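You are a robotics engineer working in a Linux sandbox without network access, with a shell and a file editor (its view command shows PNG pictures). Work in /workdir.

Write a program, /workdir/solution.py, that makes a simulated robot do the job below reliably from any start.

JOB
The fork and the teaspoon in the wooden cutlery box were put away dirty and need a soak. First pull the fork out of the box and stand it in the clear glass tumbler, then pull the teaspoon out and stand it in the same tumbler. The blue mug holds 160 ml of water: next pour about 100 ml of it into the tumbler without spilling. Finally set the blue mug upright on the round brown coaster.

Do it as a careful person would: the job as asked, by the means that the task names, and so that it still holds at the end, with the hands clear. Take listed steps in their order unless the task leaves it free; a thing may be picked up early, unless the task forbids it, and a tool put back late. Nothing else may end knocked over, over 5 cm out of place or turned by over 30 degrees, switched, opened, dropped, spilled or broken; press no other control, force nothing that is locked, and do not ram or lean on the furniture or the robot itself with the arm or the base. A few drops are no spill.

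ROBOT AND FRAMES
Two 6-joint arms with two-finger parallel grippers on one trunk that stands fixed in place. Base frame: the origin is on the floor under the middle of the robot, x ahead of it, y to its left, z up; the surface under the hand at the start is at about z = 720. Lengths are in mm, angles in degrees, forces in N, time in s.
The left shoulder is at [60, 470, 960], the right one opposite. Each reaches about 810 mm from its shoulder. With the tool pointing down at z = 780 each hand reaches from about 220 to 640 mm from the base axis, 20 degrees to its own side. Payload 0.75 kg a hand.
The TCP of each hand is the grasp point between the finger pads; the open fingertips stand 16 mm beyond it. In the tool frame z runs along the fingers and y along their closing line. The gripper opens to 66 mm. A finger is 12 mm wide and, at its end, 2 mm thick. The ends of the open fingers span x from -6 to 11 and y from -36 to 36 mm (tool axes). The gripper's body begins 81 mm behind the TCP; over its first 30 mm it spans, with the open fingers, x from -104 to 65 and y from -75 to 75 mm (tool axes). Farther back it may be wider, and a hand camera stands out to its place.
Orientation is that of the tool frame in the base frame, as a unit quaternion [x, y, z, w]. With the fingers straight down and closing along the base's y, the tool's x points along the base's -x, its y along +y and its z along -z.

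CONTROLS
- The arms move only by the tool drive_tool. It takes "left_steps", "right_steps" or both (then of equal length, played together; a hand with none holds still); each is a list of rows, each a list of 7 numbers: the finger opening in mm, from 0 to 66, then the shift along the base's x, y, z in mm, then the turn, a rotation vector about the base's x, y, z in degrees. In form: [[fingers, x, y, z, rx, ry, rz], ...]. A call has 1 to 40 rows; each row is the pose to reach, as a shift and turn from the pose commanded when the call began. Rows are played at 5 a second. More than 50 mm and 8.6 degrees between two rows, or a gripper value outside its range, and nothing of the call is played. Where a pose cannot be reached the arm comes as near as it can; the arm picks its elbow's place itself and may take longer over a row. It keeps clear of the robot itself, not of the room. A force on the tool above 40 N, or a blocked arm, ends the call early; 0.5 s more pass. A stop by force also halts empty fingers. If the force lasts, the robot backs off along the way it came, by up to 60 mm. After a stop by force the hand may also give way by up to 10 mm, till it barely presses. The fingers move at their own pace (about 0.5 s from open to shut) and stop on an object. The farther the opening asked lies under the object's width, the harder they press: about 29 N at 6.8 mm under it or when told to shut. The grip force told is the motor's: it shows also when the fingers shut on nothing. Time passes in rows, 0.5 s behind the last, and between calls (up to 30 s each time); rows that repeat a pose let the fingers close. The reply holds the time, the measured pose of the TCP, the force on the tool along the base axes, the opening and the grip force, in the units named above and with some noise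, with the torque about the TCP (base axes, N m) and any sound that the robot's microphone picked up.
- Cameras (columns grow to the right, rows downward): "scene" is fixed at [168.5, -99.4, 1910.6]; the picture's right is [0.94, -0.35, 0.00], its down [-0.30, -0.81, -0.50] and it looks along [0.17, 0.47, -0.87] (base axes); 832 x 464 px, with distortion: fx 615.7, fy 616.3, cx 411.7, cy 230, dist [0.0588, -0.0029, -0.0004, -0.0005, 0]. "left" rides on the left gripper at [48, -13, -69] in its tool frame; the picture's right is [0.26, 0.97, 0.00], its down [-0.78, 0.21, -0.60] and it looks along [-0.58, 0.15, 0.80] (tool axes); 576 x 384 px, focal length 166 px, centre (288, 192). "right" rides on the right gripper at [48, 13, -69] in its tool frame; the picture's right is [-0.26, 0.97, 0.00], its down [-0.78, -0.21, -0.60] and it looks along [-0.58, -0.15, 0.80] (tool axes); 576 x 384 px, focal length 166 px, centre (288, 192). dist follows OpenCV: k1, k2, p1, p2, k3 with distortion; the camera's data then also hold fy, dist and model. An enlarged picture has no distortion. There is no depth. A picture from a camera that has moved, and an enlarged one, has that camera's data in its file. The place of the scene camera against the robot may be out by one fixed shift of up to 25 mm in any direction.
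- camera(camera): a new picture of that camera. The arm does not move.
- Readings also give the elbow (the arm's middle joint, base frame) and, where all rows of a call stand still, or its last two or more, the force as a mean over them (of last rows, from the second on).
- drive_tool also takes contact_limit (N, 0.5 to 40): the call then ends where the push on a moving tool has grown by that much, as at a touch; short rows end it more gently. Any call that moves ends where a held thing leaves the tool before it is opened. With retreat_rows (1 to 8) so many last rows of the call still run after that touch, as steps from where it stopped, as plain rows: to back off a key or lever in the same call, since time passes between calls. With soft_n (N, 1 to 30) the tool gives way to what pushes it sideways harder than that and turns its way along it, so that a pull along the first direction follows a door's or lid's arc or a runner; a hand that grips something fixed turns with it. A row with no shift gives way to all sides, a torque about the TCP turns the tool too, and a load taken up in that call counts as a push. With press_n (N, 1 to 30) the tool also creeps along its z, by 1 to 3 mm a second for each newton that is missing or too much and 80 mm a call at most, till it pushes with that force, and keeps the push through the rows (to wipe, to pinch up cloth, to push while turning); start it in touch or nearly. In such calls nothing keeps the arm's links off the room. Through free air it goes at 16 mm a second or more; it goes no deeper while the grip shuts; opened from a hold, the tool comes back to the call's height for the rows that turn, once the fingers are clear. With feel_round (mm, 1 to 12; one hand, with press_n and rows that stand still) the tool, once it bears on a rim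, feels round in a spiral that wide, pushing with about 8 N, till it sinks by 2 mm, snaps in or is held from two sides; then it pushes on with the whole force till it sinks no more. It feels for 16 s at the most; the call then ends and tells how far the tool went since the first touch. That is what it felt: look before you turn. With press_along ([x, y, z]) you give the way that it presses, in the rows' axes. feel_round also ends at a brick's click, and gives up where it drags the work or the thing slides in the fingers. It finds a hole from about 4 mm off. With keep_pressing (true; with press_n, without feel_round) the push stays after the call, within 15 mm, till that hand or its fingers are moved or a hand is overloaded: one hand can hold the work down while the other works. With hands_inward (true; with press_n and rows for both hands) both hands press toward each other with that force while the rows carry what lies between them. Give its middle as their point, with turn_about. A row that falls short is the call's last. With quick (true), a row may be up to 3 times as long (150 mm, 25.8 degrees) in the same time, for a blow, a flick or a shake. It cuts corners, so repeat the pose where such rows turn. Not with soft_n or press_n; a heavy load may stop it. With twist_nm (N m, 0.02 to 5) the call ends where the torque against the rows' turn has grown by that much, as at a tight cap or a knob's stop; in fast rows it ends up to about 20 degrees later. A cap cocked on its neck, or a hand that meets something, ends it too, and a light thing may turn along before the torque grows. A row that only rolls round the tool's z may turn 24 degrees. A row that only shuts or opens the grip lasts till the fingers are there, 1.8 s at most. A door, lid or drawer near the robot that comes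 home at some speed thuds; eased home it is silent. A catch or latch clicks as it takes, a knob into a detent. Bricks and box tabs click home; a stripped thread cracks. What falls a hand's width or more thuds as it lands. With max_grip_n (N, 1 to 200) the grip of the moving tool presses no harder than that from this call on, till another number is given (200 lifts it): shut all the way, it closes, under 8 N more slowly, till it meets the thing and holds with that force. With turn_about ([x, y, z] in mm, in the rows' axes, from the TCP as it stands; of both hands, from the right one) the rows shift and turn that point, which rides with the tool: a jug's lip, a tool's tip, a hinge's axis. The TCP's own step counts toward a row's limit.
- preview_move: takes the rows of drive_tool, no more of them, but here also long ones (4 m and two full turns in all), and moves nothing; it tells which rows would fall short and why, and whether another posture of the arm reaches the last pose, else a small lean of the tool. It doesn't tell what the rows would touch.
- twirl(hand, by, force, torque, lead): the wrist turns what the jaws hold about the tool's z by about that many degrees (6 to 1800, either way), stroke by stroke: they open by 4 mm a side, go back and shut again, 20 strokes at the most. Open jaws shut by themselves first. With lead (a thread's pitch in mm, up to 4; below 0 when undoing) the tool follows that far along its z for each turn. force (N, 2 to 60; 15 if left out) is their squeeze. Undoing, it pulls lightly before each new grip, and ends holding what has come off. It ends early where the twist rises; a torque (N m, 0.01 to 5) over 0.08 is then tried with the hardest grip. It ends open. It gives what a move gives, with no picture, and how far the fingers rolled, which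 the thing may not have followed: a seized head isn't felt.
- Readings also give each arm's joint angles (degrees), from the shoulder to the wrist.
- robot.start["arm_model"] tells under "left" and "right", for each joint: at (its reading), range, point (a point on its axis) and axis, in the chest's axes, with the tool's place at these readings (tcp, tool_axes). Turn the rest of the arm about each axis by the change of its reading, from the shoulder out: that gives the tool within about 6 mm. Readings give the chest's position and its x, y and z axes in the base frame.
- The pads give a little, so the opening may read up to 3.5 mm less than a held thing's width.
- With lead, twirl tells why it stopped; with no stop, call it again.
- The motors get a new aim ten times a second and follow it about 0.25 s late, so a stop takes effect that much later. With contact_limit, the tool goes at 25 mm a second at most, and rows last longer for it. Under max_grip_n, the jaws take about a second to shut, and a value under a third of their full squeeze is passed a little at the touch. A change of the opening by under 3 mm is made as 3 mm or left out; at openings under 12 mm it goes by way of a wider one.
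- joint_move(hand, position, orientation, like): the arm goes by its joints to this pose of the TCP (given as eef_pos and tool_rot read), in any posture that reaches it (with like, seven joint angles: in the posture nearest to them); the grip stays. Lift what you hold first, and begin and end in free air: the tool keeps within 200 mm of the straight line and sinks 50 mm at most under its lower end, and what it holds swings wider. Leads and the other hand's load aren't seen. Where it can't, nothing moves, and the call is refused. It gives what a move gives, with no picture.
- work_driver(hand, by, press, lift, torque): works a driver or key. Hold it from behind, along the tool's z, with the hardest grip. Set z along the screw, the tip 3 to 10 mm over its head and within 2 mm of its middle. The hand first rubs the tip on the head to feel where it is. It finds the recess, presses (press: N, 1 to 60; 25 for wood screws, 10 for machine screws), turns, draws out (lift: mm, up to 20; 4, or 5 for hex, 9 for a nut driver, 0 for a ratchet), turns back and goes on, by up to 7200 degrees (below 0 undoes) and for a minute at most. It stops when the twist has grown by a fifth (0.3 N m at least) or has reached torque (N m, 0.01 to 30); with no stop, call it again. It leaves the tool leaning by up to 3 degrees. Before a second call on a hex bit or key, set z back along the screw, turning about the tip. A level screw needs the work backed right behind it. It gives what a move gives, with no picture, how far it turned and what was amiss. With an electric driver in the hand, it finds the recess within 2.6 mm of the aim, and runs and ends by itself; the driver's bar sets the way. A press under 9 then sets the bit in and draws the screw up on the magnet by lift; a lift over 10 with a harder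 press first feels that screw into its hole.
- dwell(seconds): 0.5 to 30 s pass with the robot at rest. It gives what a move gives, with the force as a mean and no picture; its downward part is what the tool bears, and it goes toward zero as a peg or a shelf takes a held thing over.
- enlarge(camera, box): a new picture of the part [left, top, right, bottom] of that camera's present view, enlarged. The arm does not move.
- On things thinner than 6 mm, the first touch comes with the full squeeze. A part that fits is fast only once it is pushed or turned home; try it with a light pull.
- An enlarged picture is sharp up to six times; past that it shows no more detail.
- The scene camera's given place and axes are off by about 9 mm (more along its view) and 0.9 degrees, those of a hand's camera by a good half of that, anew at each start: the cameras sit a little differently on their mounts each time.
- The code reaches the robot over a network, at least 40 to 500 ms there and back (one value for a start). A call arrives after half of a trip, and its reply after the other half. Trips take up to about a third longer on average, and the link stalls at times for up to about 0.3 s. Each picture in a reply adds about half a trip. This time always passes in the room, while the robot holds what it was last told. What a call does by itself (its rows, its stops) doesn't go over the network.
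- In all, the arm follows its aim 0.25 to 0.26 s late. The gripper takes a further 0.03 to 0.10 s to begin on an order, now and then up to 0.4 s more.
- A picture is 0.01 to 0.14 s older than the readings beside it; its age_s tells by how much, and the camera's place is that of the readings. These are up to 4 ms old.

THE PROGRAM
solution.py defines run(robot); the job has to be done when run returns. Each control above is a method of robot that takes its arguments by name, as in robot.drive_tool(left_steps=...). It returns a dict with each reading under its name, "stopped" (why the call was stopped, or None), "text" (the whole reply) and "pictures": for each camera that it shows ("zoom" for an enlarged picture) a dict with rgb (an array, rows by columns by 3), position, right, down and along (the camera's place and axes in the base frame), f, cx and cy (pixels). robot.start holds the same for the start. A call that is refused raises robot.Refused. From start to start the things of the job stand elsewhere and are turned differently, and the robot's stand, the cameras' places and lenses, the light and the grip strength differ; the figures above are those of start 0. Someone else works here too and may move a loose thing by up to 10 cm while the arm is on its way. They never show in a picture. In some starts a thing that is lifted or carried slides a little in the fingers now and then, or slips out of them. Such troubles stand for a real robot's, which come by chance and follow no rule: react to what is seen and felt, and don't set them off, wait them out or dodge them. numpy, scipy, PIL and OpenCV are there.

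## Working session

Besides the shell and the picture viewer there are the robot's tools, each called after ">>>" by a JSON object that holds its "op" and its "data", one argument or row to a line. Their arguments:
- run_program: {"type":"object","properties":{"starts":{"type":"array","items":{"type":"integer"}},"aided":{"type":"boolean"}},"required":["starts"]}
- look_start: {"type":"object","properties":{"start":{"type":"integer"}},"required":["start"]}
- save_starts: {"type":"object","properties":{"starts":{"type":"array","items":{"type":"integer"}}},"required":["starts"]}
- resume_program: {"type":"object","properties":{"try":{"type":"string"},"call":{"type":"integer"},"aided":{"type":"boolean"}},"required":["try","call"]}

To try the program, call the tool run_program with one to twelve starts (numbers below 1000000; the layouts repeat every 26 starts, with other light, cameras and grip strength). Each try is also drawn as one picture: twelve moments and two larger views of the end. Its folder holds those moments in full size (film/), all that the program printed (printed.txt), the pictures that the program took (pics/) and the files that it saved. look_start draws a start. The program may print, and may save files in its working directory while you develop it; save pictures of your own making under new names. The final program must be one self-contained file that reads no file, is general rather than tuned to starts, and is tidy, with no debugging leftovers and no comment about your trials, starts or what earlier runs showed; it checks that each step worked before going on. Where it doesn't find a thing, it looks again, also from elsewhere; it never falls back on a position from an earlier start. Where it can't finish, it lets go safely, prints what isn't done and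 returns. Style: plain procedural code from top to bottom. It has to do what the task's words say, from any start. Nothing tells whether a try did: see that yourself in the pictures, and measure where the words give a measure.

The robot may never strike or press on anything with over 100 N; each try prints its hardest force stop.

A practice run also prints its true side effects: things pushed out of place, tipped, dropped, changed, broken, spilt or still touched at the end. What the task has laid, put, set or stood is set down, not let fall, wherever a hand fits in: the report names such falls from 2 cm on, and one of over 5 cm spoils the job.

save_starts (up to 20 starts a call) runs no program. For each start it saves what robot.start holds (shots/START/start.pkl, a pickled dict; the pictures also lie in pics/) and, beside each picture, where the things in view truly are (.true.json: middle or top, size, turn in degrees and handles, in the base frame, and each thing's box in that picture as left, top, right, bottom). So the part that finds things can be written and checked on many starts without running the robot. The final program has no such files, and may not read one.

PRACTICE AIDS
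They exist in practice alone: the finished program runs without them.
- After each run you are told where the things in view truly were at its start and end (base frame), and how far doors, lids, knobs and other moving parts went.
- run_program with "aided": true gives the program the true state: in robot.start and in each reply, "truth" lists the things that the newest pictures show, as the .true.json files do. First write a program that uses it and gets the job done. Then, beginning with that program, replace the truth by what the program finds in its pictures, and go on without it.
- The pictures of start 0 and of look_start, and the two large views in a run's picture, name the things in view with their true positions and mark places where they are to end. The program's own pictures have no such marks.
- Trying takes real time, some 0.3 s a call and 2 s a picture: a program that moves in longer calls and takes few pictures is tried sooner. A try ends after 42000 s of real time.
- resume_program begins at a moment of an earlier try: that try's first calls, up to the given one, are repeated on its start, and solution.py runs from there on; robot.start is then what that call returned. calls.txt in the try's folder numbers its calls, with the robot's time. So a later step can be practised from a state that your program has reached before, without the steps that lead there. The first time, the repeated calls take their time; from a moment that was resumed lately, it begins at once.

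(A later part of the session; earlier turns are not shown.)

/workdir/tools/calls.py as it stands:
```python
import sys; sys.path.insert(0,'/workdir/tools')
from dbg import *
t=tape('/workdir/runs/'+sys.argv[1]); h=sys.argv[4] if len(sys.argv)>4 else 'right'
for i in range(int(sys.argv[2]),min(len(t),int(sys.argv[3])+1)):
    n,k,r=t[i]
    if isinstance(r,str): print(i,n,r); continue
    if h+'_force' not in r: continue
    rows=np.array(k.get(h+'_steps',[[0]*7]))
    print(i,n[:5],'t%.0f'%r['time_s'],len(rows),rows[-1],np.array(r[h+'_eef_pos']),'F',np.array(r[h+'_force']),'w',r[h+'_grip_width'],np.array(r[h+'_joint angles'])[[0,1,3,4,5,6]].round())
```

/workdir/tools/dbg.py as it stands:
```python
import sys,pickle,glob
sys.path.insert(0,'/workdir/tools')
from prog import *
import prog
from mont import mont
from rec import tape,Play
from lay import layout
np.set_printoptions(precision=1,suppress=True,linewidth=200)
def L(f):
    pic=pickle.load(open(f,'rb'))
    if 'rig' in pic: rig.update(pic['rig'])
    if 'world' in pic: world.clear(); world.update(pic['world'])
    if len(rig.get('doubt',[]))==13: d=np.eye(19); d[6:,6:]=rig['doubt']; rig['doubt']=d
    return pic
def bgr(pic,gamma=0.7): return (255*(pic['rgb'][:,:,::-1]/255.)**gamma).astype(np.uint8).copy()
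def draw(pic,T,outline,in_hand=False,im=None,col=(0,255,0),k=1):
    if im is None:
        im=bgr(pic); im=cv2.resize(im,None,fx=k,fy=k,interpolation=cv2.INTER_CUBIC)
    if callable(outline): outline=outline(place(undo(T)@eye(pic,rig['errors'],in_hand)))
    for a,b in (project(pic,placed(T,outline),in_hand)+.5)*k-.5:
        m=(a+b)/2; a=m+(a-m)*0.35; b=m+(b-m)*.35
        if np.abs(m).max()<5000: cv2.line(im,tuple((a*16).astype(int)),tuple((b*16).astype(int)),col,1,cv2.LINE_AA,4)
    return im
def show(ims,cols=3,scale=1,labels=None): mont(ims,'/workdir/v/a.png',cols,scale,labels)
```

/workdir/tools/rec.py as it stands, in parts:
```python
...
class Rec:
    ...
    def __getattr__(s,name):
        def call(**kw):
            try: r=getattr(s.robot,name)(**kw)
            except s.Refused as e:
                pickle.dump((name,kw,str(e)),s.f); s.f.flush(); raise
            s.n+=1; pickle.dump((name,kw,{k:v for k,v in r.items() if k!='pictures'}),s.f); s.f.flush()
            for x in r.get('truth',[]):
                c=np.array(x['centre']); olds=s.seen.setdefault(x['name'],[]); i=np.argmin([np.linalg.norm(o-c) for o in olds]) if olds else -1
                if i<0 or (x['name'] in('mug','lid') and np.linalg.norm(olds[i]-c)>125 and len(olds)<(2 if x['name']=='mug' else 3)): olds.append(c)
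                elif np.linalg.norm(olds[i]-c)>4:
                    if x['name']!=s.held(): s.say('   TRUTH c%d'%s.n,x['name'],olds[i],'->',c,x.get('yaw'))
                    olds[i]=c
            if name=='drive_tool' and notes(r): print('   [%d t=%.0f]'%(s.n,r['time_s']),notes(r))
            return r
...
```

>>> {"op": "run_program", "data": {
  "starts": [26,27,29,30,31,34,37,40,50,51,13,23],
  "aided": true
}}

```text
start 26: the program ran to its end; ended at 430 s after 221 calls; force stops 0; side effects: none; picture: runs/031_start26/film.png
truly, at the start (base frame, mm): fork middle [621.0, 496.0, 804.0], turned 96.0 degrees; tumbler middle [307.0, 390.0, 766.0], turned -58.0 degrees; teaspoon middle [669.0, 487.0, 784.0], turned -86.0 degrees; mug middle [272.0, 622.0, 767.0], turned 57.0 degrees; coaster middle [447.0, 511.0, 723.0], turned 102.0 degrees; kettle lid middle [416.0, 215.0, 935.0], turned to -0.0 degrees (shut 0.0, open 82.0); silver pickup picture middle [454.0, -413.0, 720.0], its own corners [[326.0, -317.0, 720.0], [327.0, -512.0, 720.0], [582.0, -510.0, 720.0], [581.0, -315.0, 720.0]], 100% lying open; purple brochure page middle [475.0, -423.0, 720.0], its own corners [[336.0, -530.0, 720.0], [625.0, -516.0, 720.0], [615.0, -316.0, 720.0], [326.0, -331.0, 721.0]], 100% lying open; black pickup picture middle [487.0, -427.0, 721.0], its own corners [[349.0, -546.0, 720.0], [644.0, -518.0, 720.0], [625.0, -309.0, 720.0], [329.0, -337.0, 721.0]], 100% lying open; kettle middle [394.0, 200.0, 835.0], turned -145.0 degrees; large picture frame middle [475.0, -737.0, 727.0], turned 98.0 degrees; grey frame glass middle [475.0, -737.0, 727.0], turned 98.0 degrees; spotted backing board middle [475.0, -737.0, 724.0], turned 98.0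 degrees; kettle base middle [418.0, 217.0, 730.0], turned -85.0 degrees
truly, at the end (base frame, mm): fork middle [330.0, 371.0, 808.0], turned -39.0 degrees; tumbler middle [307.0, 390.0, 766.0], turned -58.0 degrees; teaspoon middle [299.0, 406.0, 788.0], turned -26.0 degrees; mug middle [438.0, 493.0, 773.0], turned -124.0 degrees; coaster middle [446.0, 511.0, 723.0], turned 102.0 degrees; kettle lid middle [416.0, 215.0, 935.0], turned to -0.0 degrees (shut 0.0, open 82.0); lid middle [448.0, 777.0, 873.0], turned -75.0 degrees; kettle middle [394.0, 200.0, 835.0], turned -145.0 degrees
truly, parts that move: kettle lid turns from 0 (shut) to 82 (open) degrees: -0 at the start, -0 to -0 on the way, -0 at the end; kettle switch turns from 0 (shut) to 14 (open) degrees: -0 at the start, -0 to -0 on the way, -0 at the end

start 27: the program ran to its end; ended at 299 s after 150 calls; force stops 2, the hardest at 40 N; side effects: something was spilt; picture: runs/031_start27/film.png
truly, at the start (base frame, mm): fork middle [577.0, -63.0, 804.0], turned 90.0 degrees; tumbler middle [265.0, -172.0, 766.0], turned 53.0 degrees; teaspoon middle [624.0, -77.0, 784.0], turned -92.0 degrees; mug middle [295.0, 115.0, 767.0], turned -154.0 degrees; coaster middle [451.0, -13.0, 723.0], turned -137.0 degrees; lid middle [432.0, 234.0, 873.0], turned -80.0 degrees; coffee jar middle [432.0, 234.0, 801.0], turned -80.0 degrees; kettle lid middle [345.0, -415.0, 935.0], turned to -0.0 degrees (shut 0.0, open 82.0); lid middle [462.0, 374.0, 930.0], turned -90.0 degrees; sugar bowl lid middle [577.0, 193.0, 796.0], turned -70.0 degrees; water bottle middle [462.0, 374.0, 826.0], turned -90.0 degrees; mug middle [282.0, 346.0, 767.0], turned -90.0 degrees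; sugar bowl middle [577.0, 193.0, 752.0], turned -70.0 degrees; lid middle [587.0, 353.0, 827.0], turned -85.0 degrees; kettle middle [322.0, -428.0, 835.0], turned -150.0 degrees; cutlery box middle [600.0, -87.0, 767.0], turned -90.0 degrees
truly, at the end (base frame, mm): fork middle [253.0, -199.0, 809.0], turned -121.0 degrees; tumbler middle [265.0, -172.0, 766.0], turned 53.0 degrees; teaspoon middle [257.0, -156.0, 790.0], turned -107.0 degrees; mug middle [276.0, 71.0, 767.0], turned -143.0 degrees; coaster middle [451.0, -13.0, 723.0], turned -137.0 degrees; lid middle [432.0, 234.0, 873.0], turned -80.0 degrees; coffee jar middle [432.0, 234.0, 801.0], turned -80.0 degrees; lid middle [462.0, 374.0, 930.0], turned -90.0 degrees; mug middle [282.0, 346.0, 767.0], turned -90.0 degrees; sugar bowl lid middle [577.0, 193.0, 796.0], turned -70.0 degrees; sugar bowl middle [577.0, 193.0, 752.0], turned -70.0 degrees; water bottle middle [462.0, 374.0, 826.0], turned -90.0 degrees; cutlery box middle [603.0, -87.0, 767.0], turned -84.0 degrees; lid middle [587.0, 353.0, 827.0], turned -85.0 degrees; tea tin middle [587.0, 353.0, 776.0], turned -85.0 degrees
truly, parts that move: kettle lid turns from 0 (shut) to 82 (open) degrees: -0 at the start, -0 to -0 on the way, -0 at the end; kettle switch turns from 0 (shut) to 14 (open) degrees: -0 at the start, -0 to -0 on the way, -0 at the end
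   [145 t=288] ['stops so far: 1, the hardest at 40 N', 'stopped in row 11 (right hand): the force on the tool passed its limit at 40 N (the readings are from after the stop); the commanded pose is now the measured one']
   [146 t=292] ['stops so far: 1, the hardest at 40 N']
   [149 t=295] ['stops so far: 2, the hardest at 40 N', 'stopped in row 2 (right hand): the force on the tool passed its limit at 40 N (the readings are from after the stop); the commanded pose is now the measured one']
   [150 t=299] ['stops so far: 2, the hardest at 40 N', 'stopped in row 14 (right hand): the held thing left the tool; the commanded pose is now the measured one']
FAILED Trouble('a move ended early: stopped in row 14 (right hand): the held thing left the tool; the commanded pose is now the measured one')

start 29: the program ran to its end; ended at 386 s after 207 calls; force stops 1, the hardest at 40 N; side effects: none; picture: runs/031_start29/film.png
truly, at the start (base frame, mm): fork middle [623.0, -145.0, 804.0], turned 89.0 degrees; tumbler middle [276.0, -129.0, 766.0], turned 14.0 degrees; teaspoon middle [670.0, -159.0, 784.0], turned -92.0 degrees; mug middle [352.0, 88.0, 767.0], turned -93.0 degrees; coaster middle [416.0, -98.0, 723.0], turned -16.0 degrees; kettle lid middle [390.0, -317.0, 935.0], turned to -0.0 degrees (shut 0.0, open 82.0); lid middle [481.0, 153.0, 873.0], turned -81.0 degrees; kettle middle [366.0, -329.0, 835.0], turned -151.0 degrees; coffee jar middle [481.0, 153.0, 801.0], turned -81.0 degrees; kettle switch middle [300.0, -366.0, 757.0], turned to -0.0 degrees (shut 0.0, open 14.0); mug middle [333.0, 268.0, 767.0], turned -91.0 degrees; kettle base middle [392.0, -314.0, 730.0], turned -91.0 degrees; water bottle middle [513.0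, 293.0, 826.0], turned -91.0 degrees; sugar bowl lid middle [626.0, 111.0, 796.0], turned -71.0 degrees; cutlery box middle [645.0, -169.0, 767.0], turned -91.0 degrees
truly, at the end (base frame, mm): fork middle [255.0, -154.0, 810.0], turned -109.0 degrees; tumbler middle [276.0, -129.0, 766.0], turned 14.0 degrees; teaspoon middle [265.0, -115.0, 787.0], turned -24.0 degrees; mug middle [409.0, -107.0, 773.0], turned -127.0 degrees; coaster middle [416.0, -98.0, 723.0], turned -16.0 degrees; kettle lid middle [390.0, -317.0, 935.0], turned to -0.0 degrees (shut 0.0, open 82.0); kettle middle [366.0, -329.0, 835.0], turned -151.0 degrees; kettle switch middle [300.0, -366.0, 757.0], turned to -0.0 degrees (shut 0.0, open 14.0); mug middle [333.0, 268.0, 767.0], turned -91.0 degrees; water bottle middle [513.0, 293.0, 826.0], turned -91.0 degrees; lid middle [481.0, 153.0, 873.0], turned -81.0 degrees; kettle base middle [392.0, -314.0, 730.0], turned -91.0 degrees
truly, parts that move: kettle lid turns from 0 (shut) to 82 (open) degrees: -0 at the start, -0 to -0 on the way, -0 at the end; kettle switch turns from 0 (shut) to 14 (open) degrees: -0 at the start, -0 to -0 on the way, -0 at the end
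   [149 t=267] ['stops so far: 1, the hardest at 40 N', 'stopped in row 2 (right hand): the force on the tool passed its limit at 40 N (the readings are from after the stop); the commanded pose is now the measured one']
   [150 t=276] ['stops so far: 1, the hardest at 40 N']
   [151 t=284] ['stops so far: 1, the hardest at 40 N']
   [152 t=293] ['stops so far: 1, the hardest at 40 N']
   [155 t=298] ['stops so far: 1, the hardest at 40 N']
   [158 t=304] ['stops so far: 1, the hardest at 40 N']
   [161 t=307] ['stops so far: 1, the hardest at 40 N']
   [162 t=311] ['stops so far: 1, the hardest at 40 N']
   [170 t=317] ['stops so far: 1, the hardest at 40 N']
   [171 t=321] ['stops so far: 1, the hardest at 40 N']
   [177 t=327] ['stops so far: 1, the hardest at 40 N']
   [178 t=334] ['stops so far: 1, the hardest at 40 N']
   [181 t=340] ['stops so far: 1, the hardest at 40 N']
   [184 t=344] ['stops so far: 1, the hardest at 40 N']
   [185 t=347] ['stops so far: 1, the hardest at 40 N']
   [186 t=349] ['stops so far: 1, the hardest at 40 N']
   [187 t=352] ['stops so far: 1, the hardest at 40 N']
   [191 t=355] ['stops so far: 1, the hardest at 40 N']
   [192 t=358] ['stops so far: 1, the hardest at 40 N']
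   [193 t=359] ['stops so far: 1, the hardest at 40 N']
   [194 t=364] ['stops so far: 1, the hardest at 40 N']
   [197 t=369] ['stops so far: 1, the hardest at 40 N']
   [202 t=377] ['stops so far: 1, the hardest at 40 N']
   [207 t=386] ['stops so far: 1, the hardest at 40 N']

start 30: the program ran to its end; ended at 294 s after 146 calls; force stops 0; side effects: mug is still touched; picture: runs/031_start30/film.png
truly, at the start (base frame, mm): fork middle [584.0, -274.0, 804.0], turned 86.0 degrees; tumbler middle [260.0, -237.0, 766.0], turned 40.0 degrees; teaspoon middle [630.0, -291.0, 784.0], turned -96.0 degrees; mug middle [258.0, -11.0, 767.0], turned -73.0 degrees; coaster middle [425.0, -271.0, 723.0], turned 150.0 degrees; kettle lid middle [336.0, -489.0, 935.0], turned to -0.0 degrees (shut 0.0, open 82.0); lid middle [462.0, 33.0, 873.0], turned -85.0 degrees; lid middle [503.0, 170.0, 930.0], turned -95.0 degrees; coffee jar middle [462.0, 33.0, 801.0], turned -85.0 degrees; mug middle [322.0, 156.0, 767.0], turned -95.0 degrees; kettle middle [312.0, -500.0, 835.0], turned -155.0 degrees; water bottle middle [503.0, 170.0, 826.0], turned -95.0 degrees; kettle base middle [339.0, -487.0, 730.0], turned -95.0 degrees; sugar bowl lid middle [604.0, -19.0, 796.0], turned -75.0 degrees; lid middle [626.0, 140.0, 827.0], turned -90.0 degrees; sugar bowl middle [604.0, -19.0, 752.0], turned -75.0 degrees
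truly, at the end (base frame, mm): fork middle [244.0, -262.0, 809.0], turned -128.0 degrees; tumbler middle [260.0, -237.0, 766.0], turned 40.0 degrees; teaspoon middle [264.0, -222.0, 788.0], turned -139.0 degrees; mug middle [258.0, -11.0, 768.0], turned -73.0 degrees; coaster middle [425.0, -271.0, 723.0], turned 150.0 degrees; mug middle [322.0, 156.0, 767.0], turned -95.0 degrees; coffee jar middle [462.0, 33.0, 801.0], turned -85.0 degrees; lid middle [462.0, 33.0, 873.0], turned -85.0 degrees; water bottle middle [503.0, 170.0, 826.0], turned -95.0 degrees; lid middle [503.0, 170.0, 930.0], turned -95.0 degrees; sugar bowl lid middle [604.0, -19.0, 796.0], turned -75.0 degrees; sugar bowl middle [604.0, -19.0, 752.0], turned -75.0 degrees; tea tin middle [626.0, 140.0, 776.0], turned -90.0 degrees; lid middle [626.0, 140.0, 827.0], turned -90.0 degrees
truly, parts that move: kettle lid turns from 0 (shut) to 82 (open) degrees: -0 at the start, -0 to -0 on the way, -0 at the end; kettle switch turns from 0 (shut) to 14 (open) degrees: -0 at the start, -0 to -0 on the way, -0 at the end
FAILED Trouble('the mug is not seen in the fingers')

start 31: the program ran to its end; ended at 83 s after 48 calls; force stops 0; side effects: none; picture: runs/031_start31/film.png
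truly, at the start (base frame, mm): fork middle [602.0, -111.0, 804.0], turned 96.0 degrees; tumbler middle [303.0, -107.0, 766.0], turned -179.0 degrees; teaspoon middle [651.0, -120.0, 784.0], turned -86.0 degrees; mug middle [258.0, 127.0, 767.0], turned -164.0 degrees; coaster middle [413.0, -35.0, 723.0], turned 107.0 degrees; lid middle [427.0, 169.0, 873.0], turned -74.0 degrees; kettle lid middle [396.0, -364.0, 935.0], turned to -0.0 degrees (shut 0.0, open 82.0); lid middle [443.0, 311.0, 930.0], turned -84.0 degrees; coffee jar middle [427.0, 169.0, 801.0], turned -74.0 degrees; water bottle middle [443.0, 311.0, 826.0], turned -84.0 degrees; mug middle [267.0, 265.0, 767.0], turned -84.0 degrees; kettle middle [374.0, -379.0, 835.0], turned -144.0 degrees; sugar bowl lid middle [576.0, 144.0, 796.0], turned -64.0 degrees; lid middle [570.0, 304.0, 827.0], turned -79.0 degrees; sugar bowl middle [576.0, 144.0, 752.0], turned -64.0 degrees; tea tin middle [570.0, 304.0, 776.0], turned -79.0 degrees
truly, at the end (base frame, mm): fork middle [602.0, -111.0, 804.0], turned 96.0 degrees; tumbler middle [303.0, -107.0, 766.0], turned -179.0 degrees; teaspoon middle [651.0, -120.0, 784.0], turned -86.0 degrees; mug middle [258.0, 127.0, 767.0], turned -164.0 degrees; coaster middle [413.0, -35.0, 723.0], turned 107.0 degrees; kettle lid middle [396.0, -364.0, 935.0], turned to -0.0 degrees (shut 0.0, open 82.0); lid middle [443.0, 311.0, 930.0], turned -84.0 degrees; kettle middle [374.0, -379.0, 835.0], turned -144.0 degrees; kettle base middle [399.0, -362.0, 730.0], turned -84.0 degrees; lid middle [427.0, 169.0, 873.0], turned -74.0 degrees; water bottle middle [443.0, 311.0, 826.0], turned -84.0 degrees; coffee jar middle [427.0, 169.0, 801.0], turned -74.0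 degrees; cutlery box middle [628.0, -132.0, 767.0], turned -84.0 degrees; mug middle [267.0, 265.0, 767.0], turned -84.0 degrees; lid middle [570.0, 304.0, 827.0], turned -79.0 degrees
truly, parts that move: kettle lid turns from 0 (shut) to 82 (open) degrees: -0 at the start, -0 to -0 on the way, -0 at the end; kettle switch turns from 0 (shut) to 14 (open) degrees: -0 at the start, -0 to -0 on the way, -0 at the end
FAILED Trouble('there is no way to take the mug, pour and set it down')

start 34: the program ran to its end; ended at 407 s after 203 calls; force stops 0; side effects: none; picture: runs/031_start34/film.png
truly, at the start (base frame, mm): fork middle [572.0, -134.0, 804.0], turned 85.0 degrees; tumbler middle [451.0, -161.0, 766.0], turned 78.0 degrees; teaspoon middle [617.0, -152.0, 784.0], turned -97.0 degrees; mug middle [276.0, -6.0, 767.0], turned -66.0 degrees; coaster middle [429.0, -10.0, 723.0], turned 136.0 degrees; kettle lid middle [310.0, -451.0, 935.0], turned to -0.0 degrees (shut 0.0, open 82.0); lid middle [454.0, 174.0, 873.0], turned -85.0 degrees; coffee jar middle [454.0, 174.0, 801.0], turned -85.0 degrees; kettle middle [286.0, -462.0, 835.0], turned -153.0 degrees; lid middle [496.0, 311.0, 930.0], turned -95.0 degrees; cutlery box middle [592.0, -160.0, 767.0], turned -95.0 degrees; mug middle [315.0, 300.0, 767.0], turned -95.0 degrees; kettle base middle [314.0, -446.0, 730.0], turned -95.0 degrees; water bottle middle [496.0, 311.0, 826.0], turned -95.0 degrees; sugar bowl lid middle [594.0, 121.0, 796.0], turned -75.0 degrees; sugar bowl middle [594.0, 121.0, 752.0], turned -75.0 degrees
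truly, at the end (base frame, mm): fork middle [431.0, -184.0, 809.0], turned -141.0 degrees; tumbler middle [451.0, -161.0, 766.0], turned 78.0 degrees; teaspoon middle [458.0, -145.0, 788.0], turned -148.0 degrees; mug middle [410.0, -19.0, 773.0], turned -148.0 degrees; coaster middle [429.0, -10.0, 723.0], turned 136.0 degrees; kettle lid middle [310.0, -451.0, 935.0], turned to -0.0 degrees (shut 0.0, open 82.0); lid middle [496.0, 311.0, 930.0], turned -95.0 degrees; kettle middle [286.0, -462.0, 835.0], turned -153.0 degrees; mug middle [315.0, 300.0, 767.0], turned -95.0 degrees; kettle base middle [314.0, -446.0, 730.0], turned -95.0 degrees; water bottle middle [496.0, 311.0, 826.0], turned -95.0 degrees; lid middle [454.0, 174.0, 873.0], turned -85.0 degrees
truly, parts that move: kettle lid turns from 0 (shut) to 82 (open) degrees: -0 at the start, -0 to -0 on the way, -0 at the end; kettle switch turns from 0 (shut) to 14 (open) degrees: -0 at the start, -0 to -0 on the way, -0 at the end

start 37: the program ran to its end; ended at 141 s after 84 calls; force stops 0; side effects: none; picture: runs/031_start37/film.png
truly, at the start (base frame, mm): fork middle [525.0, -279.0, 804.0], turned 84.0 degrees; tumbler middle [216.0, -238.0, 766.0], turned 104.0 degrees; teaspoon middle [570.0, -297.0, 784.0], turned -98.0 degrees; mug middle [252.0, -29.0, 767.0], turned -125.0 degrees; coaster middle [406.0, -230.0, 723.0], turned 82.0 degrees; kettle base middle [277.0, -446.0, 730.0], turned -96.0 degrees; mug middle [275.0, 159.0, 767.0], turned -96.0 degrees; kettle switch middle [527.0, -550.0, 784.0], turned to -0.0 degrees (shut 0.0, open 14.0); kettle middle [495.0, -651.0, 806.0], turned 64.0 degrees; kettle lid middle [478.0, -728.0, 874.0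], turned to -0.0 degrees (shut 0.0, open 82.0); lid middle [457.0, 167.0, 930.0], turned -96.0 degrees; water bottle middle [457.0, 167.0, 826.0], turned -96.0 degrees; cutlery box middle [545.0, -305.0, 767.0], turned -96.0 degrees
truly, at the end (base frame, mm): fork middle [525.0, -279.0, 804.0], turned 84.0 degrees; tumbler middle [216.0, -238.0, 766.0], turned 104.0 degrees; teaspoon middle [570.0, -297.0, 784.0], turned -98.0 degrees; mug middle [252.0, -29.0, 767.0], turned -125.0 degrees; coaster middle [406.0, -230.0, 723.0], turned 82.0 degrees; kettle switch middle [527.0, -550.0, 784.0], turned to -0.0 degrees (shut 0.0, open 14.0); cutlery box middle [545.0, -305.0, 767.0], turned -96.0 degrees; kettle base middle [277.0, -446.0, 730.0], turned -96.0 degrees; kettle middle [495.0, -651.0, 806.0], turned 64.0 degrees; kettle lid middle [478.0, -728.0, 874.0], turned to -0.0 degrees (shut 0.0, open 82.0); lid middle [457.0, 167.0, 930.0], turned -96.0 degrees; lid middle [412.0, 32.0, 873.0], turned -86.0 degrees
truly, parts that move: kettle switch turns from 0 (shut) to 14 (open) degrees: -0 at the start, -0 to -0 on the way, -0 at the end; kettle lid turns from 0 (shut) to 82 (open) degrees: -0 at the start, -0 to -0 on the way, -0 at the end
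FAILED Trouble('the tumbler was not found')

start 40: the program ran to its end; ended at 386 s after 192 calls; force stops 0; side effects: none; picture: runs/031_start40/film.png
truly, at the start (base frame, mm): fork middle [584.0, -160.0, 804.0], turned 92.0 degrees; tumbler middle [326.0, -133.0, 766.0], turned -153.0 degrees; teaspoon middle [631.0, -172.0, 784.0], turned -90.0 degrees; mug middle [243.0, 78.0, 767.0], turned -111.0 degrees; coaster middle [472.0, -159.0, 723.0], turned -55.0 degrees; kettle lid middle [361.0, -400.0, 935.0], turned to -0.0 degrees (shut 0.0, open 82.0); lid middle [428.0, 132.0, 873.0], turned -78.0 degrees; kettle middle [338.0, -413.0, 835.0], turned -148.0 degrees; coffee jar middle [428.0, 132.0, 801.0], turned -78.0 degrees; lid middle [453.0, 273.0, 930.0], turned -88.0 degrees; kettle base middle [364.0, -398.0, 730.0], turned -88.0 degrees; kettle switch middle [274.0, -454.0, 757.0], turned to -0.0 degrees (shut 0.0, open 14.0); mug middle [274.0, 239.0, 767.0], turned -88.0 degrees; cutlery box middle [608.0, -183.0, 767.0], turned -88.0 degrees; water bottle middle [453.0, 273.0, 826.0], turned -88.0 degrees; sugar bowl lid middle [574.0, 97.0, 796.0], turned -68.0 degrees
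truly, at the end (base frame, mm): fork middle [305.0, -154.0, 809.0], turned -143.0 degrees; tumbler middle [326.0, -133.0, 766.0], turned -153.0 degrees; teaspoon middle [327.0, -118.0, 788.0], turned -117.0 degrees; mug middle [453.0, -162.0, 773.0], turned -177.0 degrees; coaster middle [472.0, -159.0, 723.0], turned -55.0 degrees; kettle lid middle [361.0, -400.0, 935.0], turned to -0.0 degrees (shut 0.0, open 82.0); lid middle [453.0, 273.0, 930.0], turned -88.0 degrees; kettle middle [338.0, -413.0, 835.0], turned -148.0 degrees; kettle switch middle [274.0, -454.0, 757.0], turned to -0.0 degrees (shut 0.0, open 14.0); water bottle middle [453.0, 273.0, 826.0], turned -88.0 degrees; kettle base middle [364.0, -398.0, 730.0], turned -88.0 degrees; mug middle [274.0, 239.0, 767.0], turned -88.0 degrees; lid middle [428.0, 132.0, 873.0], turned -78.0 degrees
truly, parts that move: kettle lid turns from 0 (shut) to 82 (open) degrees: -0 at the start, -0 to -0 on the way, -0 at the end; kettle switch turns from 0 (shut) to 14 (open) degrees: -0 at the start, -0 to -0 on the way, -0 at the end

start 50: the program ran to its end; ended at 279 s after 155 calls; force stops 3, the hardest at 40 N; side effects: mug is still touched; picture: runs/031_start50/film.png
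truly, at the start (base frame, mm): fork middle [609.0, -156.0, 804.0], turned 90.0 degrees; tumbler middle [339.0, -121.0, 766.0], turned 136.0 degrees; teaspoon middle [656.0, -170.0, 784.0], turned -92.0 degrees; mug middle [269.0, 114.0, 767.0], turned -86.0 degrees; coaster middle [479.0, 24.0, 723.0], turned 177.0 degrees; kettle lid middle [378.0, -316.0, 935.0], turned to -0.0 degrees (shut 0.0, open 82.0); kettle middle [355.0, -328.0, 835.0], turned -150.0 degrees; lid middle [463.0, 140.0, 873.0], turned -80.0 degrees; kettle base middle [381.0, -314.0, 730.0], turned -90.0 degrees; lid middle [494.0, 280.0, 930.0], turned -90.0 degrees; coffee jar middle [463.0, 140.0, 801.0], turned -80.0 degrees; kettle switch middle [289.0, -366.0, 757.0], turned to -0.0 degrees (shut 0.0, open 14.0); mug middle [313.0, 253.0, 767.0], turned -90.0 degrees; cutlery box middle [632.0, -180.0, 767.0], turned -90.0 degrees; water bottle middle [494.0, 280.0, 826.0], turned -90.0 degrees; sugar bowl lid middle [608.0, 100.0, 796.0], turned -70.0 degrees
truly, at the end (base frame, mm): fork middle [314.0, -155.0, 731.0], turned -24.0 degrees; tumbler middle [341.0, -122.0, 766.0], turned 136.0 degrees; teaspoon middle [337.0, -134.0, 788.0], turned 76.0 degrees; mug middle [261.0, 115.0, 814.0], turned -101.0 degrees; coaster middle [479.0, 24.0, 723.0], turned 177.0 degrees; lid middle [463.0, 140.0, 873.0], turned -80.0 degrees; mug middle [313.0, 253.0, 767.0], turned -90.0 degrees; coffee jar middle [463.0, 140.0, 801.0], turned -80.0 degrees; water bottle middle [494.0, 280.0, 826.0], turned -90.0 degrees; lid middle [494.0, 280.0, 930.0], turned -90.0 degrees; sugar bowl lid middle [608.0, 100.0, 796.0], turned -70.0 degrees; sugar bowl middle [608.0, 100.0, 752.0],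 turned -70.0 degrees; lid middle [618.0, 260.0, 827.0], turned -85.0 degrees; tea tin middle [618.0, 260.0, 776.0], turned -85.0 degrees; kettle lid middle [378.0, -316.0, 935.0], turned to -0.0 degrees (shut 0.0, open 82.0); kettle middle [355.0, -329.0, 835.0], turned -150.0 degrees
truly, parts that move: kettle lid turns from 0 (shut) to 82 (open) degrees: -0 at the start, -0 to -0 on the way, -0 at the end; kettle switch turns from 0 (shut) to 14 (open) degrees: -0 at the start, -0 to -0 on the way, -0 at the end
   [150 t=269] ['stops so far: 1, the hardest at 40 N', 'stopped in row 11 (right hand): the force on the tool passed its limit at 40 N (the readings are from after the stop); the commanded pose is now the measured one']
   [151 t=273] ['stops so far: 1, the hardest at 40 N']
   [154 t=277] ['stops so far: 2, the hardest at 40 N', 'stopped in row 9 (right hand): the force on the tool passed its limit at 40 N (the readings are from after the stop); the commanded pose is now the measured one']
   [155 t=279] ['stops so far: 3, the hardest at 40 N', 'stopped in row 8 (right hand): the force on the tool passed its limit at 40 N (the readings are from after the stop); the commanded pose is now the measured one']
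FAILED Trouble('a move ended early: stopped in row 8 (right hand): the force on the tool passed its limit at 40 N (the readings are from after the stop); the commanded pose is now the measured one')

start 51: the program ran to its end; ended at 374 s after 198 calls; force stops 0; side effects: none; picture: runs/031_start51/film.png
truly, at the start (base frame, mm): fork middle [571.0, -155.0, 804.0], turned 93.0 degrees; tumbler middle [432.0, -152.0, 766.0], turned 2.0 degrees; teaspoon middle [619.0, -166.0, 784.0], turned -89.0 degrees; mug middle [314.0, -74.0, 767.0], turned 105.0 degrees; coaster middle [430.0, -45.0, 723.0], turned -87.0 degrees; kettle lid middle [352.0, -396.0, 935.0], turned to -0.0 degrees (shut 0.0, open 82.0); lid middle [411.0, 134.0, 873.0], turned -77.0 degrees; kettle middle [329.0, -409.0, 835.0], turned -147.0 degrees; coffee jar middle [411.0, 134.0, 801.0], turned -77.0 degrees; lid middle [435.0, 275.0, 930.0], turned -87.0 degrees; kettle base middle [355.0, -393.0, 730.0], turned -87.0 degrees; cutlery box middle [595.0, -177.0, 767.0], turned -87.0 degrees; mug middle [256.0, 239.0, 767.0], turned -87.0 degrees; water bottle middle [435.0, 275.0, 826.0], turned -87.0 degrees; sugar bowl lid middle [558.0, 101.0, 796.0], turned -67.0 degrees; sugar bowl middle [558.0, 101.0, 752.0], turned -67.0 degrees
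truly, at the end (base frame, mm): fork middle [418.0, -178.0, 809.0], turned -136.0 degrees; tumbler middle [435.0, -153.0, 766.0], turned 2.0 degrees; teaspoon middle [451.0, -154.0, 786.0], turned 160.0 degrees; mug middle [421.0, -32.0, 773.0], turned 130.0 degrees; coaster middle [430.0, -45.0, 723.0], turned -87.0 degrees; kettle lid middle [352.0, -396.0, 935.0], turned to -0.0 degrees (shut 0.0, open 82.0); lid middle [435.0, 275.0, 930.0], turned -87.0 degrees; kettle middle [329.0, -409.0, 835.0], turned -147.0 degrees; water bottle middle [435.0, 275.0, 826.0], turned -87.0 degrees; kettle base middle [355.0, -393.0, 730.0], turned -87.0 degrees; mug middle [256.0, 239.0, 767.0], turned -87.0 degrees; lid middle [411.0, 134.0, 873.0], turned -77.0 degrees
truly, parts that move: kettle lid turns from 0 (shut) to 82 (open) degrees: -0 at the start, -0 to -0 on the way, -0 at the end; kettle switch turns from 0 (shut) to 14 (open) degrees: -0 at the start, -0 to -0 on the way, -0 at the end

start 13: the simulator could not run this start; take another

start 23: the simulator could not run this start; take another
```

```bash
cd /workdir
sed -i "s/if name=='drive_tool' and notes(r): print('   \[%d t=%.0f\]'%(s.n,r\['time_s'\]),notes(r))/if name=='drive_tool' and (r['stopped'] or 'out of reach' in r['text']): s.say('   [c%d t=%.0f]'%(s.n,r['time_s']),notes(r)[-1][:110])/" tools/rec.py
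cat > tools/lg.sh <<'E'
#!/bin/bash
# lg.sh run_start from_pic [to_pic]
f=/workdir/runs/${1/_/_start}/log.txt
awk -v a=$2 -v b=${3:-999} '{ if ($1 ~ /^[0-9]+$/) n=$1; if (n>=a && n<=b) print }' $f | grep -v "likely\|File \|^    [a-z_(]\|\^\^\|Traceback\|^$\| seen " | sed 's/  */ /g; s/np.int64//g' | cut -c1-170
E
chmod +x tools/lg.sh; for s in 27 29 50; do echo == $s; tools/lg.sh 031_$s 43 49; done; echo; tools/lg.sh 031_50 16 41; python3 tools/calls.py 031_start27 141 150;  python3 tools/calls.py 031_start50 146 155
```

```text
== 27
 43 c136 t269 measure mug 0.86 [321. 117.8 727.3] moved [-0.5 -1.2 -0.6] [ 0.1 0.2 -0. ] 
 44 c136 t269 grasp mug [ 72. 51.4 64.1 -16.8 31. -146.9] slant 36 around -68 [-53.2 33.5 65.2]
 44 c140 t277 slid [-0.1 -1.4 -3.6]
 44 c143 t281 held mug 0.86 [-47.3 33.9 62.2] moved [-0.9 1.1 1. ] [ 0.1 2.4 -1.8] 
 45 c143 t281 water 49.5 0.042 tilt 2.4 ml 162 w 10.2
 c145 follow STOP err [ 0.1 -3.2 0.7 -0.4 0.8 -0. ] lever [ 0. 638. 366. 50. 83. 17.] F [-1. -0. -2.] q [ 72. 51. 63. -14. 34. -149.] w 8.2 33.3
 45 c148 t292 held mug 0.89 [-38.3 32.9 70. ] moved [-9.6 -7.1 -1.6] [-4.8 3.6 4. ] 
 46 c148 t292 water 50.25 0.045 tilt 5.4 ml 164 w 8.2
 c149 follow STOP err [ 6. -25.9 15.1 11.2 67.2 130.5] lever [ 0. 631. 362. 55. 82. 17.] F [ -6. -19. 2.] q [ 72. 50. 65. -15. 34. -148.] w 7.8 33.1
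 c150 follow STOP err [ 5.6 -12.1 4.6 7.3 56.7 116.5] lever [ -0. 562. 335. 45. 53. 11.] F [ -3. -10. -3.] q [ 73. 36. 76. -12. 45. -134.] w 0.0 23.6
<run_path>.Trouble: a move ended early: stopped in row 14 (right hand): the held thing left the tool; the commanded pose is now the measured one
cpu 22
== 29
 43 c138 t249 measure mug 0.86 [337. 114. 722.9] moved [ 1.2 1.6 -1.1] [ 0.2 0.4 -0. ] 
 44 c138 t249 grasp mug [ 63.3 48.7 70.1 25.8 27.4 135.6] slant 36 around -98 [-53.2 33.5 65.2]
 44 c141 t255 slid [ 0.1 -0.3 -0.7]
 44 c144 t258 held mug 0.83 [-46.8 34.9 68.4] moved [-4.6 1.4 -0.3] [0.5 2.9 0.6] 
 45 c144 t258 water 48.0 0.043 tilt 2.9 ml 156 w 8.8
 45 c148 t265 held mug 0.84 [-45.9 35.1 71.3] moved [-2.3 0.1 -1.9] [-0.5 1. 1. ] 
 46 c148 t265 water 48.0 0.044 tilt 2.6 ml 156 w 8.6
 c149 follow STOP err [ 22. -16.1 -4.2 -44. 74.3 -177.2] lever [ 0. 654. 389. -6. 113. 21.] F [ -9. -15. -2.] q [ 64. 49. 69. 23. 31. 138.] w 8.4 32.8
 46 c154 t293 measure tumbler 0.60 [ 260.7 -119.3 718.2] moved [-2.8 1.7 -1.7] [ 0.9 -0.4 0. ] 
 47 c157 t299 held mug 0.86 [-22.2 35.9 85.7] moved [-27.7 1.6 0.1] [ 0.3 14.7 5.8] 
 48 c157 t299 water 48.75 0.033 tilt 35.9 ml 159 w 5.3
 48 c158 t304 pour 170.0 [[71.0, 26.0, 95.0, -46.0, 76.0, 14.0], [82.0, 35.0, 98.0, -67.0, 90.0, 41.0]]
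 48 c160 t305 held mug 0.89 [-20.3 39.2 83.4] moved [-0.7 3.4 2.8] [ 2.3 -0.3 1. ] 
 49 c160 t305 water 48.5 0.021 tilt 42.6 ml 158 w 5.1
 TRUTH c162 teaspoon [ 266. -129. 791.] -> [ 265. -115. 787.] -24.0
 49 c164 t312 held mug 0.90 [-18.2 42.7 81.8] moved [-1. 3.7 2.1] [ 2.6 -0.2 1.2] 
== 50
 43 c137 t243 measure mug 0.82 [272.4 131. 728. ] moved [-0.1 1.3 1.1] [0.4 1. 0. ] 
 44 c137 t243 water 50.25 0.064 tilt 0.0 ml 164 w 65.9
 44 c141 t250 measure mug 0.55 [272.2 129.6 728.4] moved [-0.2 0.3 0.3] [-0.2 0.5 -0. ] 
 45 c144 t255 measure mug 0.84 [272.1 130.1 728.8] moved [-0.1 -1.4 0.4] [-0.2 0.1 -0. ] 
 46 c144 t255 grasp mug [ 70.5 46.7 73.4 -20.1 27.2 -146.8] slant 36 around 128 [-53.2 -33.5 65.2]
 46 c145 t259 slid [ 0.2 -0.2 -0.2]
 TRUTH c146 mug [269. 114. 767.] -> [267. 121. 768.] -96.0
 46 c148 t262 held mug 0.77 [-49.1 -38. 69.9] moved [-4. -8.7 0.1] [-2.4 -1.2 -7.7] 
 47 c148 t262 water 58.5 0.014 tilt 2.6 ml 195 w 7.0
 c150 follow STOP err [ 0.1 -3.3 0.5 -0.2 1. -0.6] lever [ 0. 638. 379. -5. 112. -20.] F [-0. -3. -2.] q [ 70. 47. 72. -17. 30. -149.] w 6.7 33.1
 47 c153 t273 held mug 0.70 [-46.8 -36.1 74.4] moved [-4.7 -1.1 -2.2] [ 0.4 2.5 -1.6] 
 48 c153 t273 water 49.5 0.062 tilt 0.5 ml 162 w 6.7
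 c154 follow STOP err [ 7.2 -53.2 62.6 -19. -3.1 36.6] lever [ 0. 639. 385. 3. 98. -17.] F [2. 6. 1.] q [ 72. 45. 64. -15. 45. -151.] w 6.4 32.7
 c155 follow STOP err [ 7.6 -53.2 62.2 -19.2 -3.2 37.2] lever [ 0. 635. 382. 2. 95. -17.] F [-4. -9. -1.] q [ 72. 45. 65. -15. 45. -152.] w 6.4 33.0
<run_path>.Trouble: a move ended early: stopped in row 8 (right hand): the force on the tool passed its limit at 40 N (the readings are from after the stop); the commande
cpu 21

 16 c57 t96 measure tumbler 0.60 [ 342. -122.7 723.6] moved [-4. 1.3 3.6] [ 0.7 -0.1 -0. ] 
 17 c61 t102 measure box 0.67 [ 637.1 -182.5 719.9] moved [ 1.7 -0.1 -0.1] [0.3 0.6 0.1] [-0.4 0.2 -1.6 -0.3 -0.2 0.1]
 18 c64 t110 measure box 0.51 [ 635.7 -184.1 720.1] moved [-2.3 -1.1 0.2] [0.6 0.5 0.8] [-0.4 0.2 -1.6 -0.3 -0.2 0.1]
 19 c64 t110 grasp fork [ 45.4 52.5 64.3 -69.1 46.1 -99.9] steep 32.0
 19 c66 t112 piece fork 0.56 [ 614.2 -106.5 859.3] moved [ 1.3 -1.2 0.2] [ 1.3 -0.1 0.5] 
 20 c68 t117 slid [ 0.5 -0.2 -0.4]
 TRUTH c70 teaspoon [ 656. -170. 784.] -> [ 653. -166. 784.] -93.0
 TRUTH c70 cutlery box [ 632. -180. 767.] -> [ 627. -176. 767.] -91.0
 20 c70 t122 lifted 3.2 32.9
 20 c72 t123 held fork 0.15 [3.4 0.1 2.1] moved [-1.1 -0.1 0. ] [ 2.9 -2.1 -0.6] 
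 21 c75 t131 measure tumbler 0.67 [ 341.9 -120.6 723.6] moved [ 0.1 3.2 -0. ] [ 0.7 -0.1 -0. ] 
 22 c78 t136 held fork 0.22 [-0.3 -1.3 0.6] moved [-4.3 0.6 -2.7] [ 6.3 1.7 -2.7] 
 23 c78 t136 stand fork ((17), (3)) [ 73.3 16.4 139. -105.8 61.3 31.2]
 23 c80 t142 slid [ 1. -0.3 -1.6]
 23 c80 t142 snap down [ 322.7 -178.7 892. ] w 2.9
 TRUTH c84 fork [ 303. -140. 833.] -> [ 314. -155. 731.] -24.0
 25 c89 t156 measure tumbler 0.78 [ 344.4 -123.1 722.9] moved [ 2.6 -1.4 -0.7] [ 0.6 -0.5 0. ] 
 26 c94 t164 measure tumbler 0.79 [ 343.3 -122.3 722.7] moved [-0.3 1.8 -0.1] [ 1.3 0.5 -0. ] 
 27 c96 t166 piece fork 0.26 [338. -49.3 885.7] moved [0. 0. 0.] [0. 0. 0.] 
 28 c96 t166 piece fork 0.35 [339. -51.8 884.7] moved [-1.4 -0.2 -2.5] [-0.1 0.6 1.1] 
 29 c100 t174 measure box 0.69 [ 632.3 -176.7 720. ] moved [-4.3 8.3 -0.2] [ 0.4 0.6 -1. ] [-0.4 0.2 -1.6 -0.3 -0.2 0.1]
 30 c103 t183 measure box 0.57 [ 630.3 -179. 720.8] moved [-2.9 -1.6 0.8] [1.1 0.8 0.6] [-0.4 0.2 -1.6 -0.3 -0.2 0.1]
 31 c103 t183 grasp teaspoon [ 38. 54.3 67.2 -79.7 31.4 -115.7] steep 24.0
 31 c105 t185 piece teaspoon 0.71 [ 654.4 -136.9 832.4] moved [-1.7 -2.8 0.6] [-0.9 -1.6 -2. ] 
 32 c106 t188 slid [-1.1 -0.2 -0.7]
 32 c108 t193 lifted 1.3 33.0
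 32 c110 t194 held teaspoon 0.28 [3.2 0.1 2.2] moved [-1.1 -0.3 -0.3] [13.9 1.8 1.5] 
 33 c113 t203 measure tumbler 0.65 [ 345.7 -123. 724.7] moved [1.6 1.4 2. ] [ 0.8 -0.2 -0. ] 
 34 c116 t209 held teaspoon 0.44 [ 2.7 -0.1 1.6] moved [-1.8 -0.3 -0.5] [13. 4.3 0.2] 
 35 c116 t209 stand teaspoon ((17), (3)) [ 67.9 32.9 97.5 -43.5 77.8 -17.4]
 35 c118 t215 slid [0. 0.8 0.7]
 35 c118 t215 snap down [ 333. -164.3 855. ] w 1.3
 TRUTH c122 teaspoon [ 338. -141. 804.] -> [ 337. -134. 788.] 76.0
 37 c127 t227 measure tumbler 0.73 [ 344.5 -123.3 722.9] moved [-0.9 0.9 -1.8] [ 0.6 -0.5 -0. ] 
 38 c132 t235 measure tumbler 0.74 [ 343.2 -122.4 723. ] moved [-0.5 1.9 0.1] [ 1.2 0.5 -0. ] 
 39 c134 t236 piece fork 0.34 [306.7 -47.5 887. ] moved [0. 0. 0.] [0. 0. 0.] 
 40 c134 t236 piece fork 0.35 [332. -44.5 884.9] moved [25.3 -1.7 -3.1] [-0.2 11.8 -6.3] 
 41 c134 t236 piece teaspoon 0.42 [ 326.8 -176.4 837.6] moved [0. 0. 0.] [0. 0. 0.] 
141 drive t280 6 [0. 0. 0. 0. 0. 0. 0.] [289.5 141.5 803.6] F [ 4.  11.9 -0.6] w 10.2 [  72.   52.   64.  -17.   31. -147.]
142 dwell t281 1 [0 0 0 0 0 0 0] [289.5 141.5 803.6] F [ 2.9 11.  -0.9] w 10.2 [  72.   52.   64.  -17.   31. -147.]
144 drive t284 10 [ 0.   3.4 10.1 25.5  3.1 -1.8  0.8] [289.5 145.8 809.8] F [  1.2   2.  -12.1] w 8.2 [  72.   51.   64.  -18.   30. -146.]
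145 drive t288 11 [ 0.   3.7 -1.7 42.   0.3  0.5 -0.6] [289.5 142.3 812.7] F [-0.6 -0.2 -2.1] w 8.2 [  72.   51.   63.  -14.   34. -149.]
146 drive t292 17 [ 0.   2.1  1.8 45.7  2.8 -1.3 -0. ] [287.1 134.7 807.1] F [  6.2  21.  -21.6] w 8.2 [  72.   51.   64.  -16.   34. -149.]
147 dwell t293 1 [0 0 0 0 0 0 0] [287.1 134.7 807.1] F [  6.   23.1 -21. ] w 8.2 [  72.   51.   64.  -16.   34. -149.]
149 drive t295 40 [   0.  -145.  -254.2  102.5   -5.5   19.5 -136.8] [285.7 130.9 806.7] F [ -6.2 -19.3   1.6] w 7.8 [  72.   50.   65.  -15.   34. -149.]
150 drive t299 40 [   0.   -94.8 -161.3  142.8   -5.6   18.5  -68.1] [261.6  77.2 870.1] F [ -3.2 -10.3  -2.7] w 0.0 [  73.   36.   76.  -12.   45. -134.]
146 drive t262 6 [0. 0. 0. 0. 0. 0. 0.] [300.  115.2 809.9] F [ -5.7 -13.1   5.2] w 7.0 [  70.   47.   73.  -19.   27. -148.]
147 dwell t263 1 [0 0 0 0 0 0 0] [300.  115.2 809.9] F [ -5.1 -12.9   5.1] w 7.0 [  70.   47.   73.  -19.   27. -148.]
149 drive t266 10 [ 0.   2.5 12.7 25.7  4.  -0.9  0.2] [300.8 120.3 813.9] F [-4.  -9.5 -2.5] w 6.7 [  70.   47.   73.  -19.   26. -148.]
150 drive t269 11 [ 0.  -4.1 -4.1 51.  -0.1 -0.5 -0. ] [298.2 111.4 811.5] F [-0.2 -2.8 -1.5] w 6.7 [  70.   47.   72.  -17.   30. -149.]
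151 drive t273 18 [ 0.  -0.8  3.9 46.3  2.8 -1.6  0.6] [295.8 106.3 821.4] F [ -0.2   0.  -15.9] w 6.7 [  71.   45.   74.  -18.   31. -150.]
152 dwell t274 1 [0 0 0 0 0 0 0] [295.8 106.2 821.4] F [ -0.2  -0.5 -15.4] w 6.7 [  71.   45.   74.  -18.   31. -150.]
154 drive t277 32 [   0.   -98.5 -251.1  101.8   -1.9    2.3  -17.2] [289.4 114.9 860.7] F [2.1 6.2 0.6] w 6.4 [  72.   45.   64.  -15.   45. -151.]
155 drive t279 40 [   0.   -71.6 -189.4  114.3    3.    -0.3  -12.9] [291.9 111.3 857.3] F [-4.  -8.9 -1.1] w 6.4 [  72.   45.   65.  -15.   45. -152.]
```

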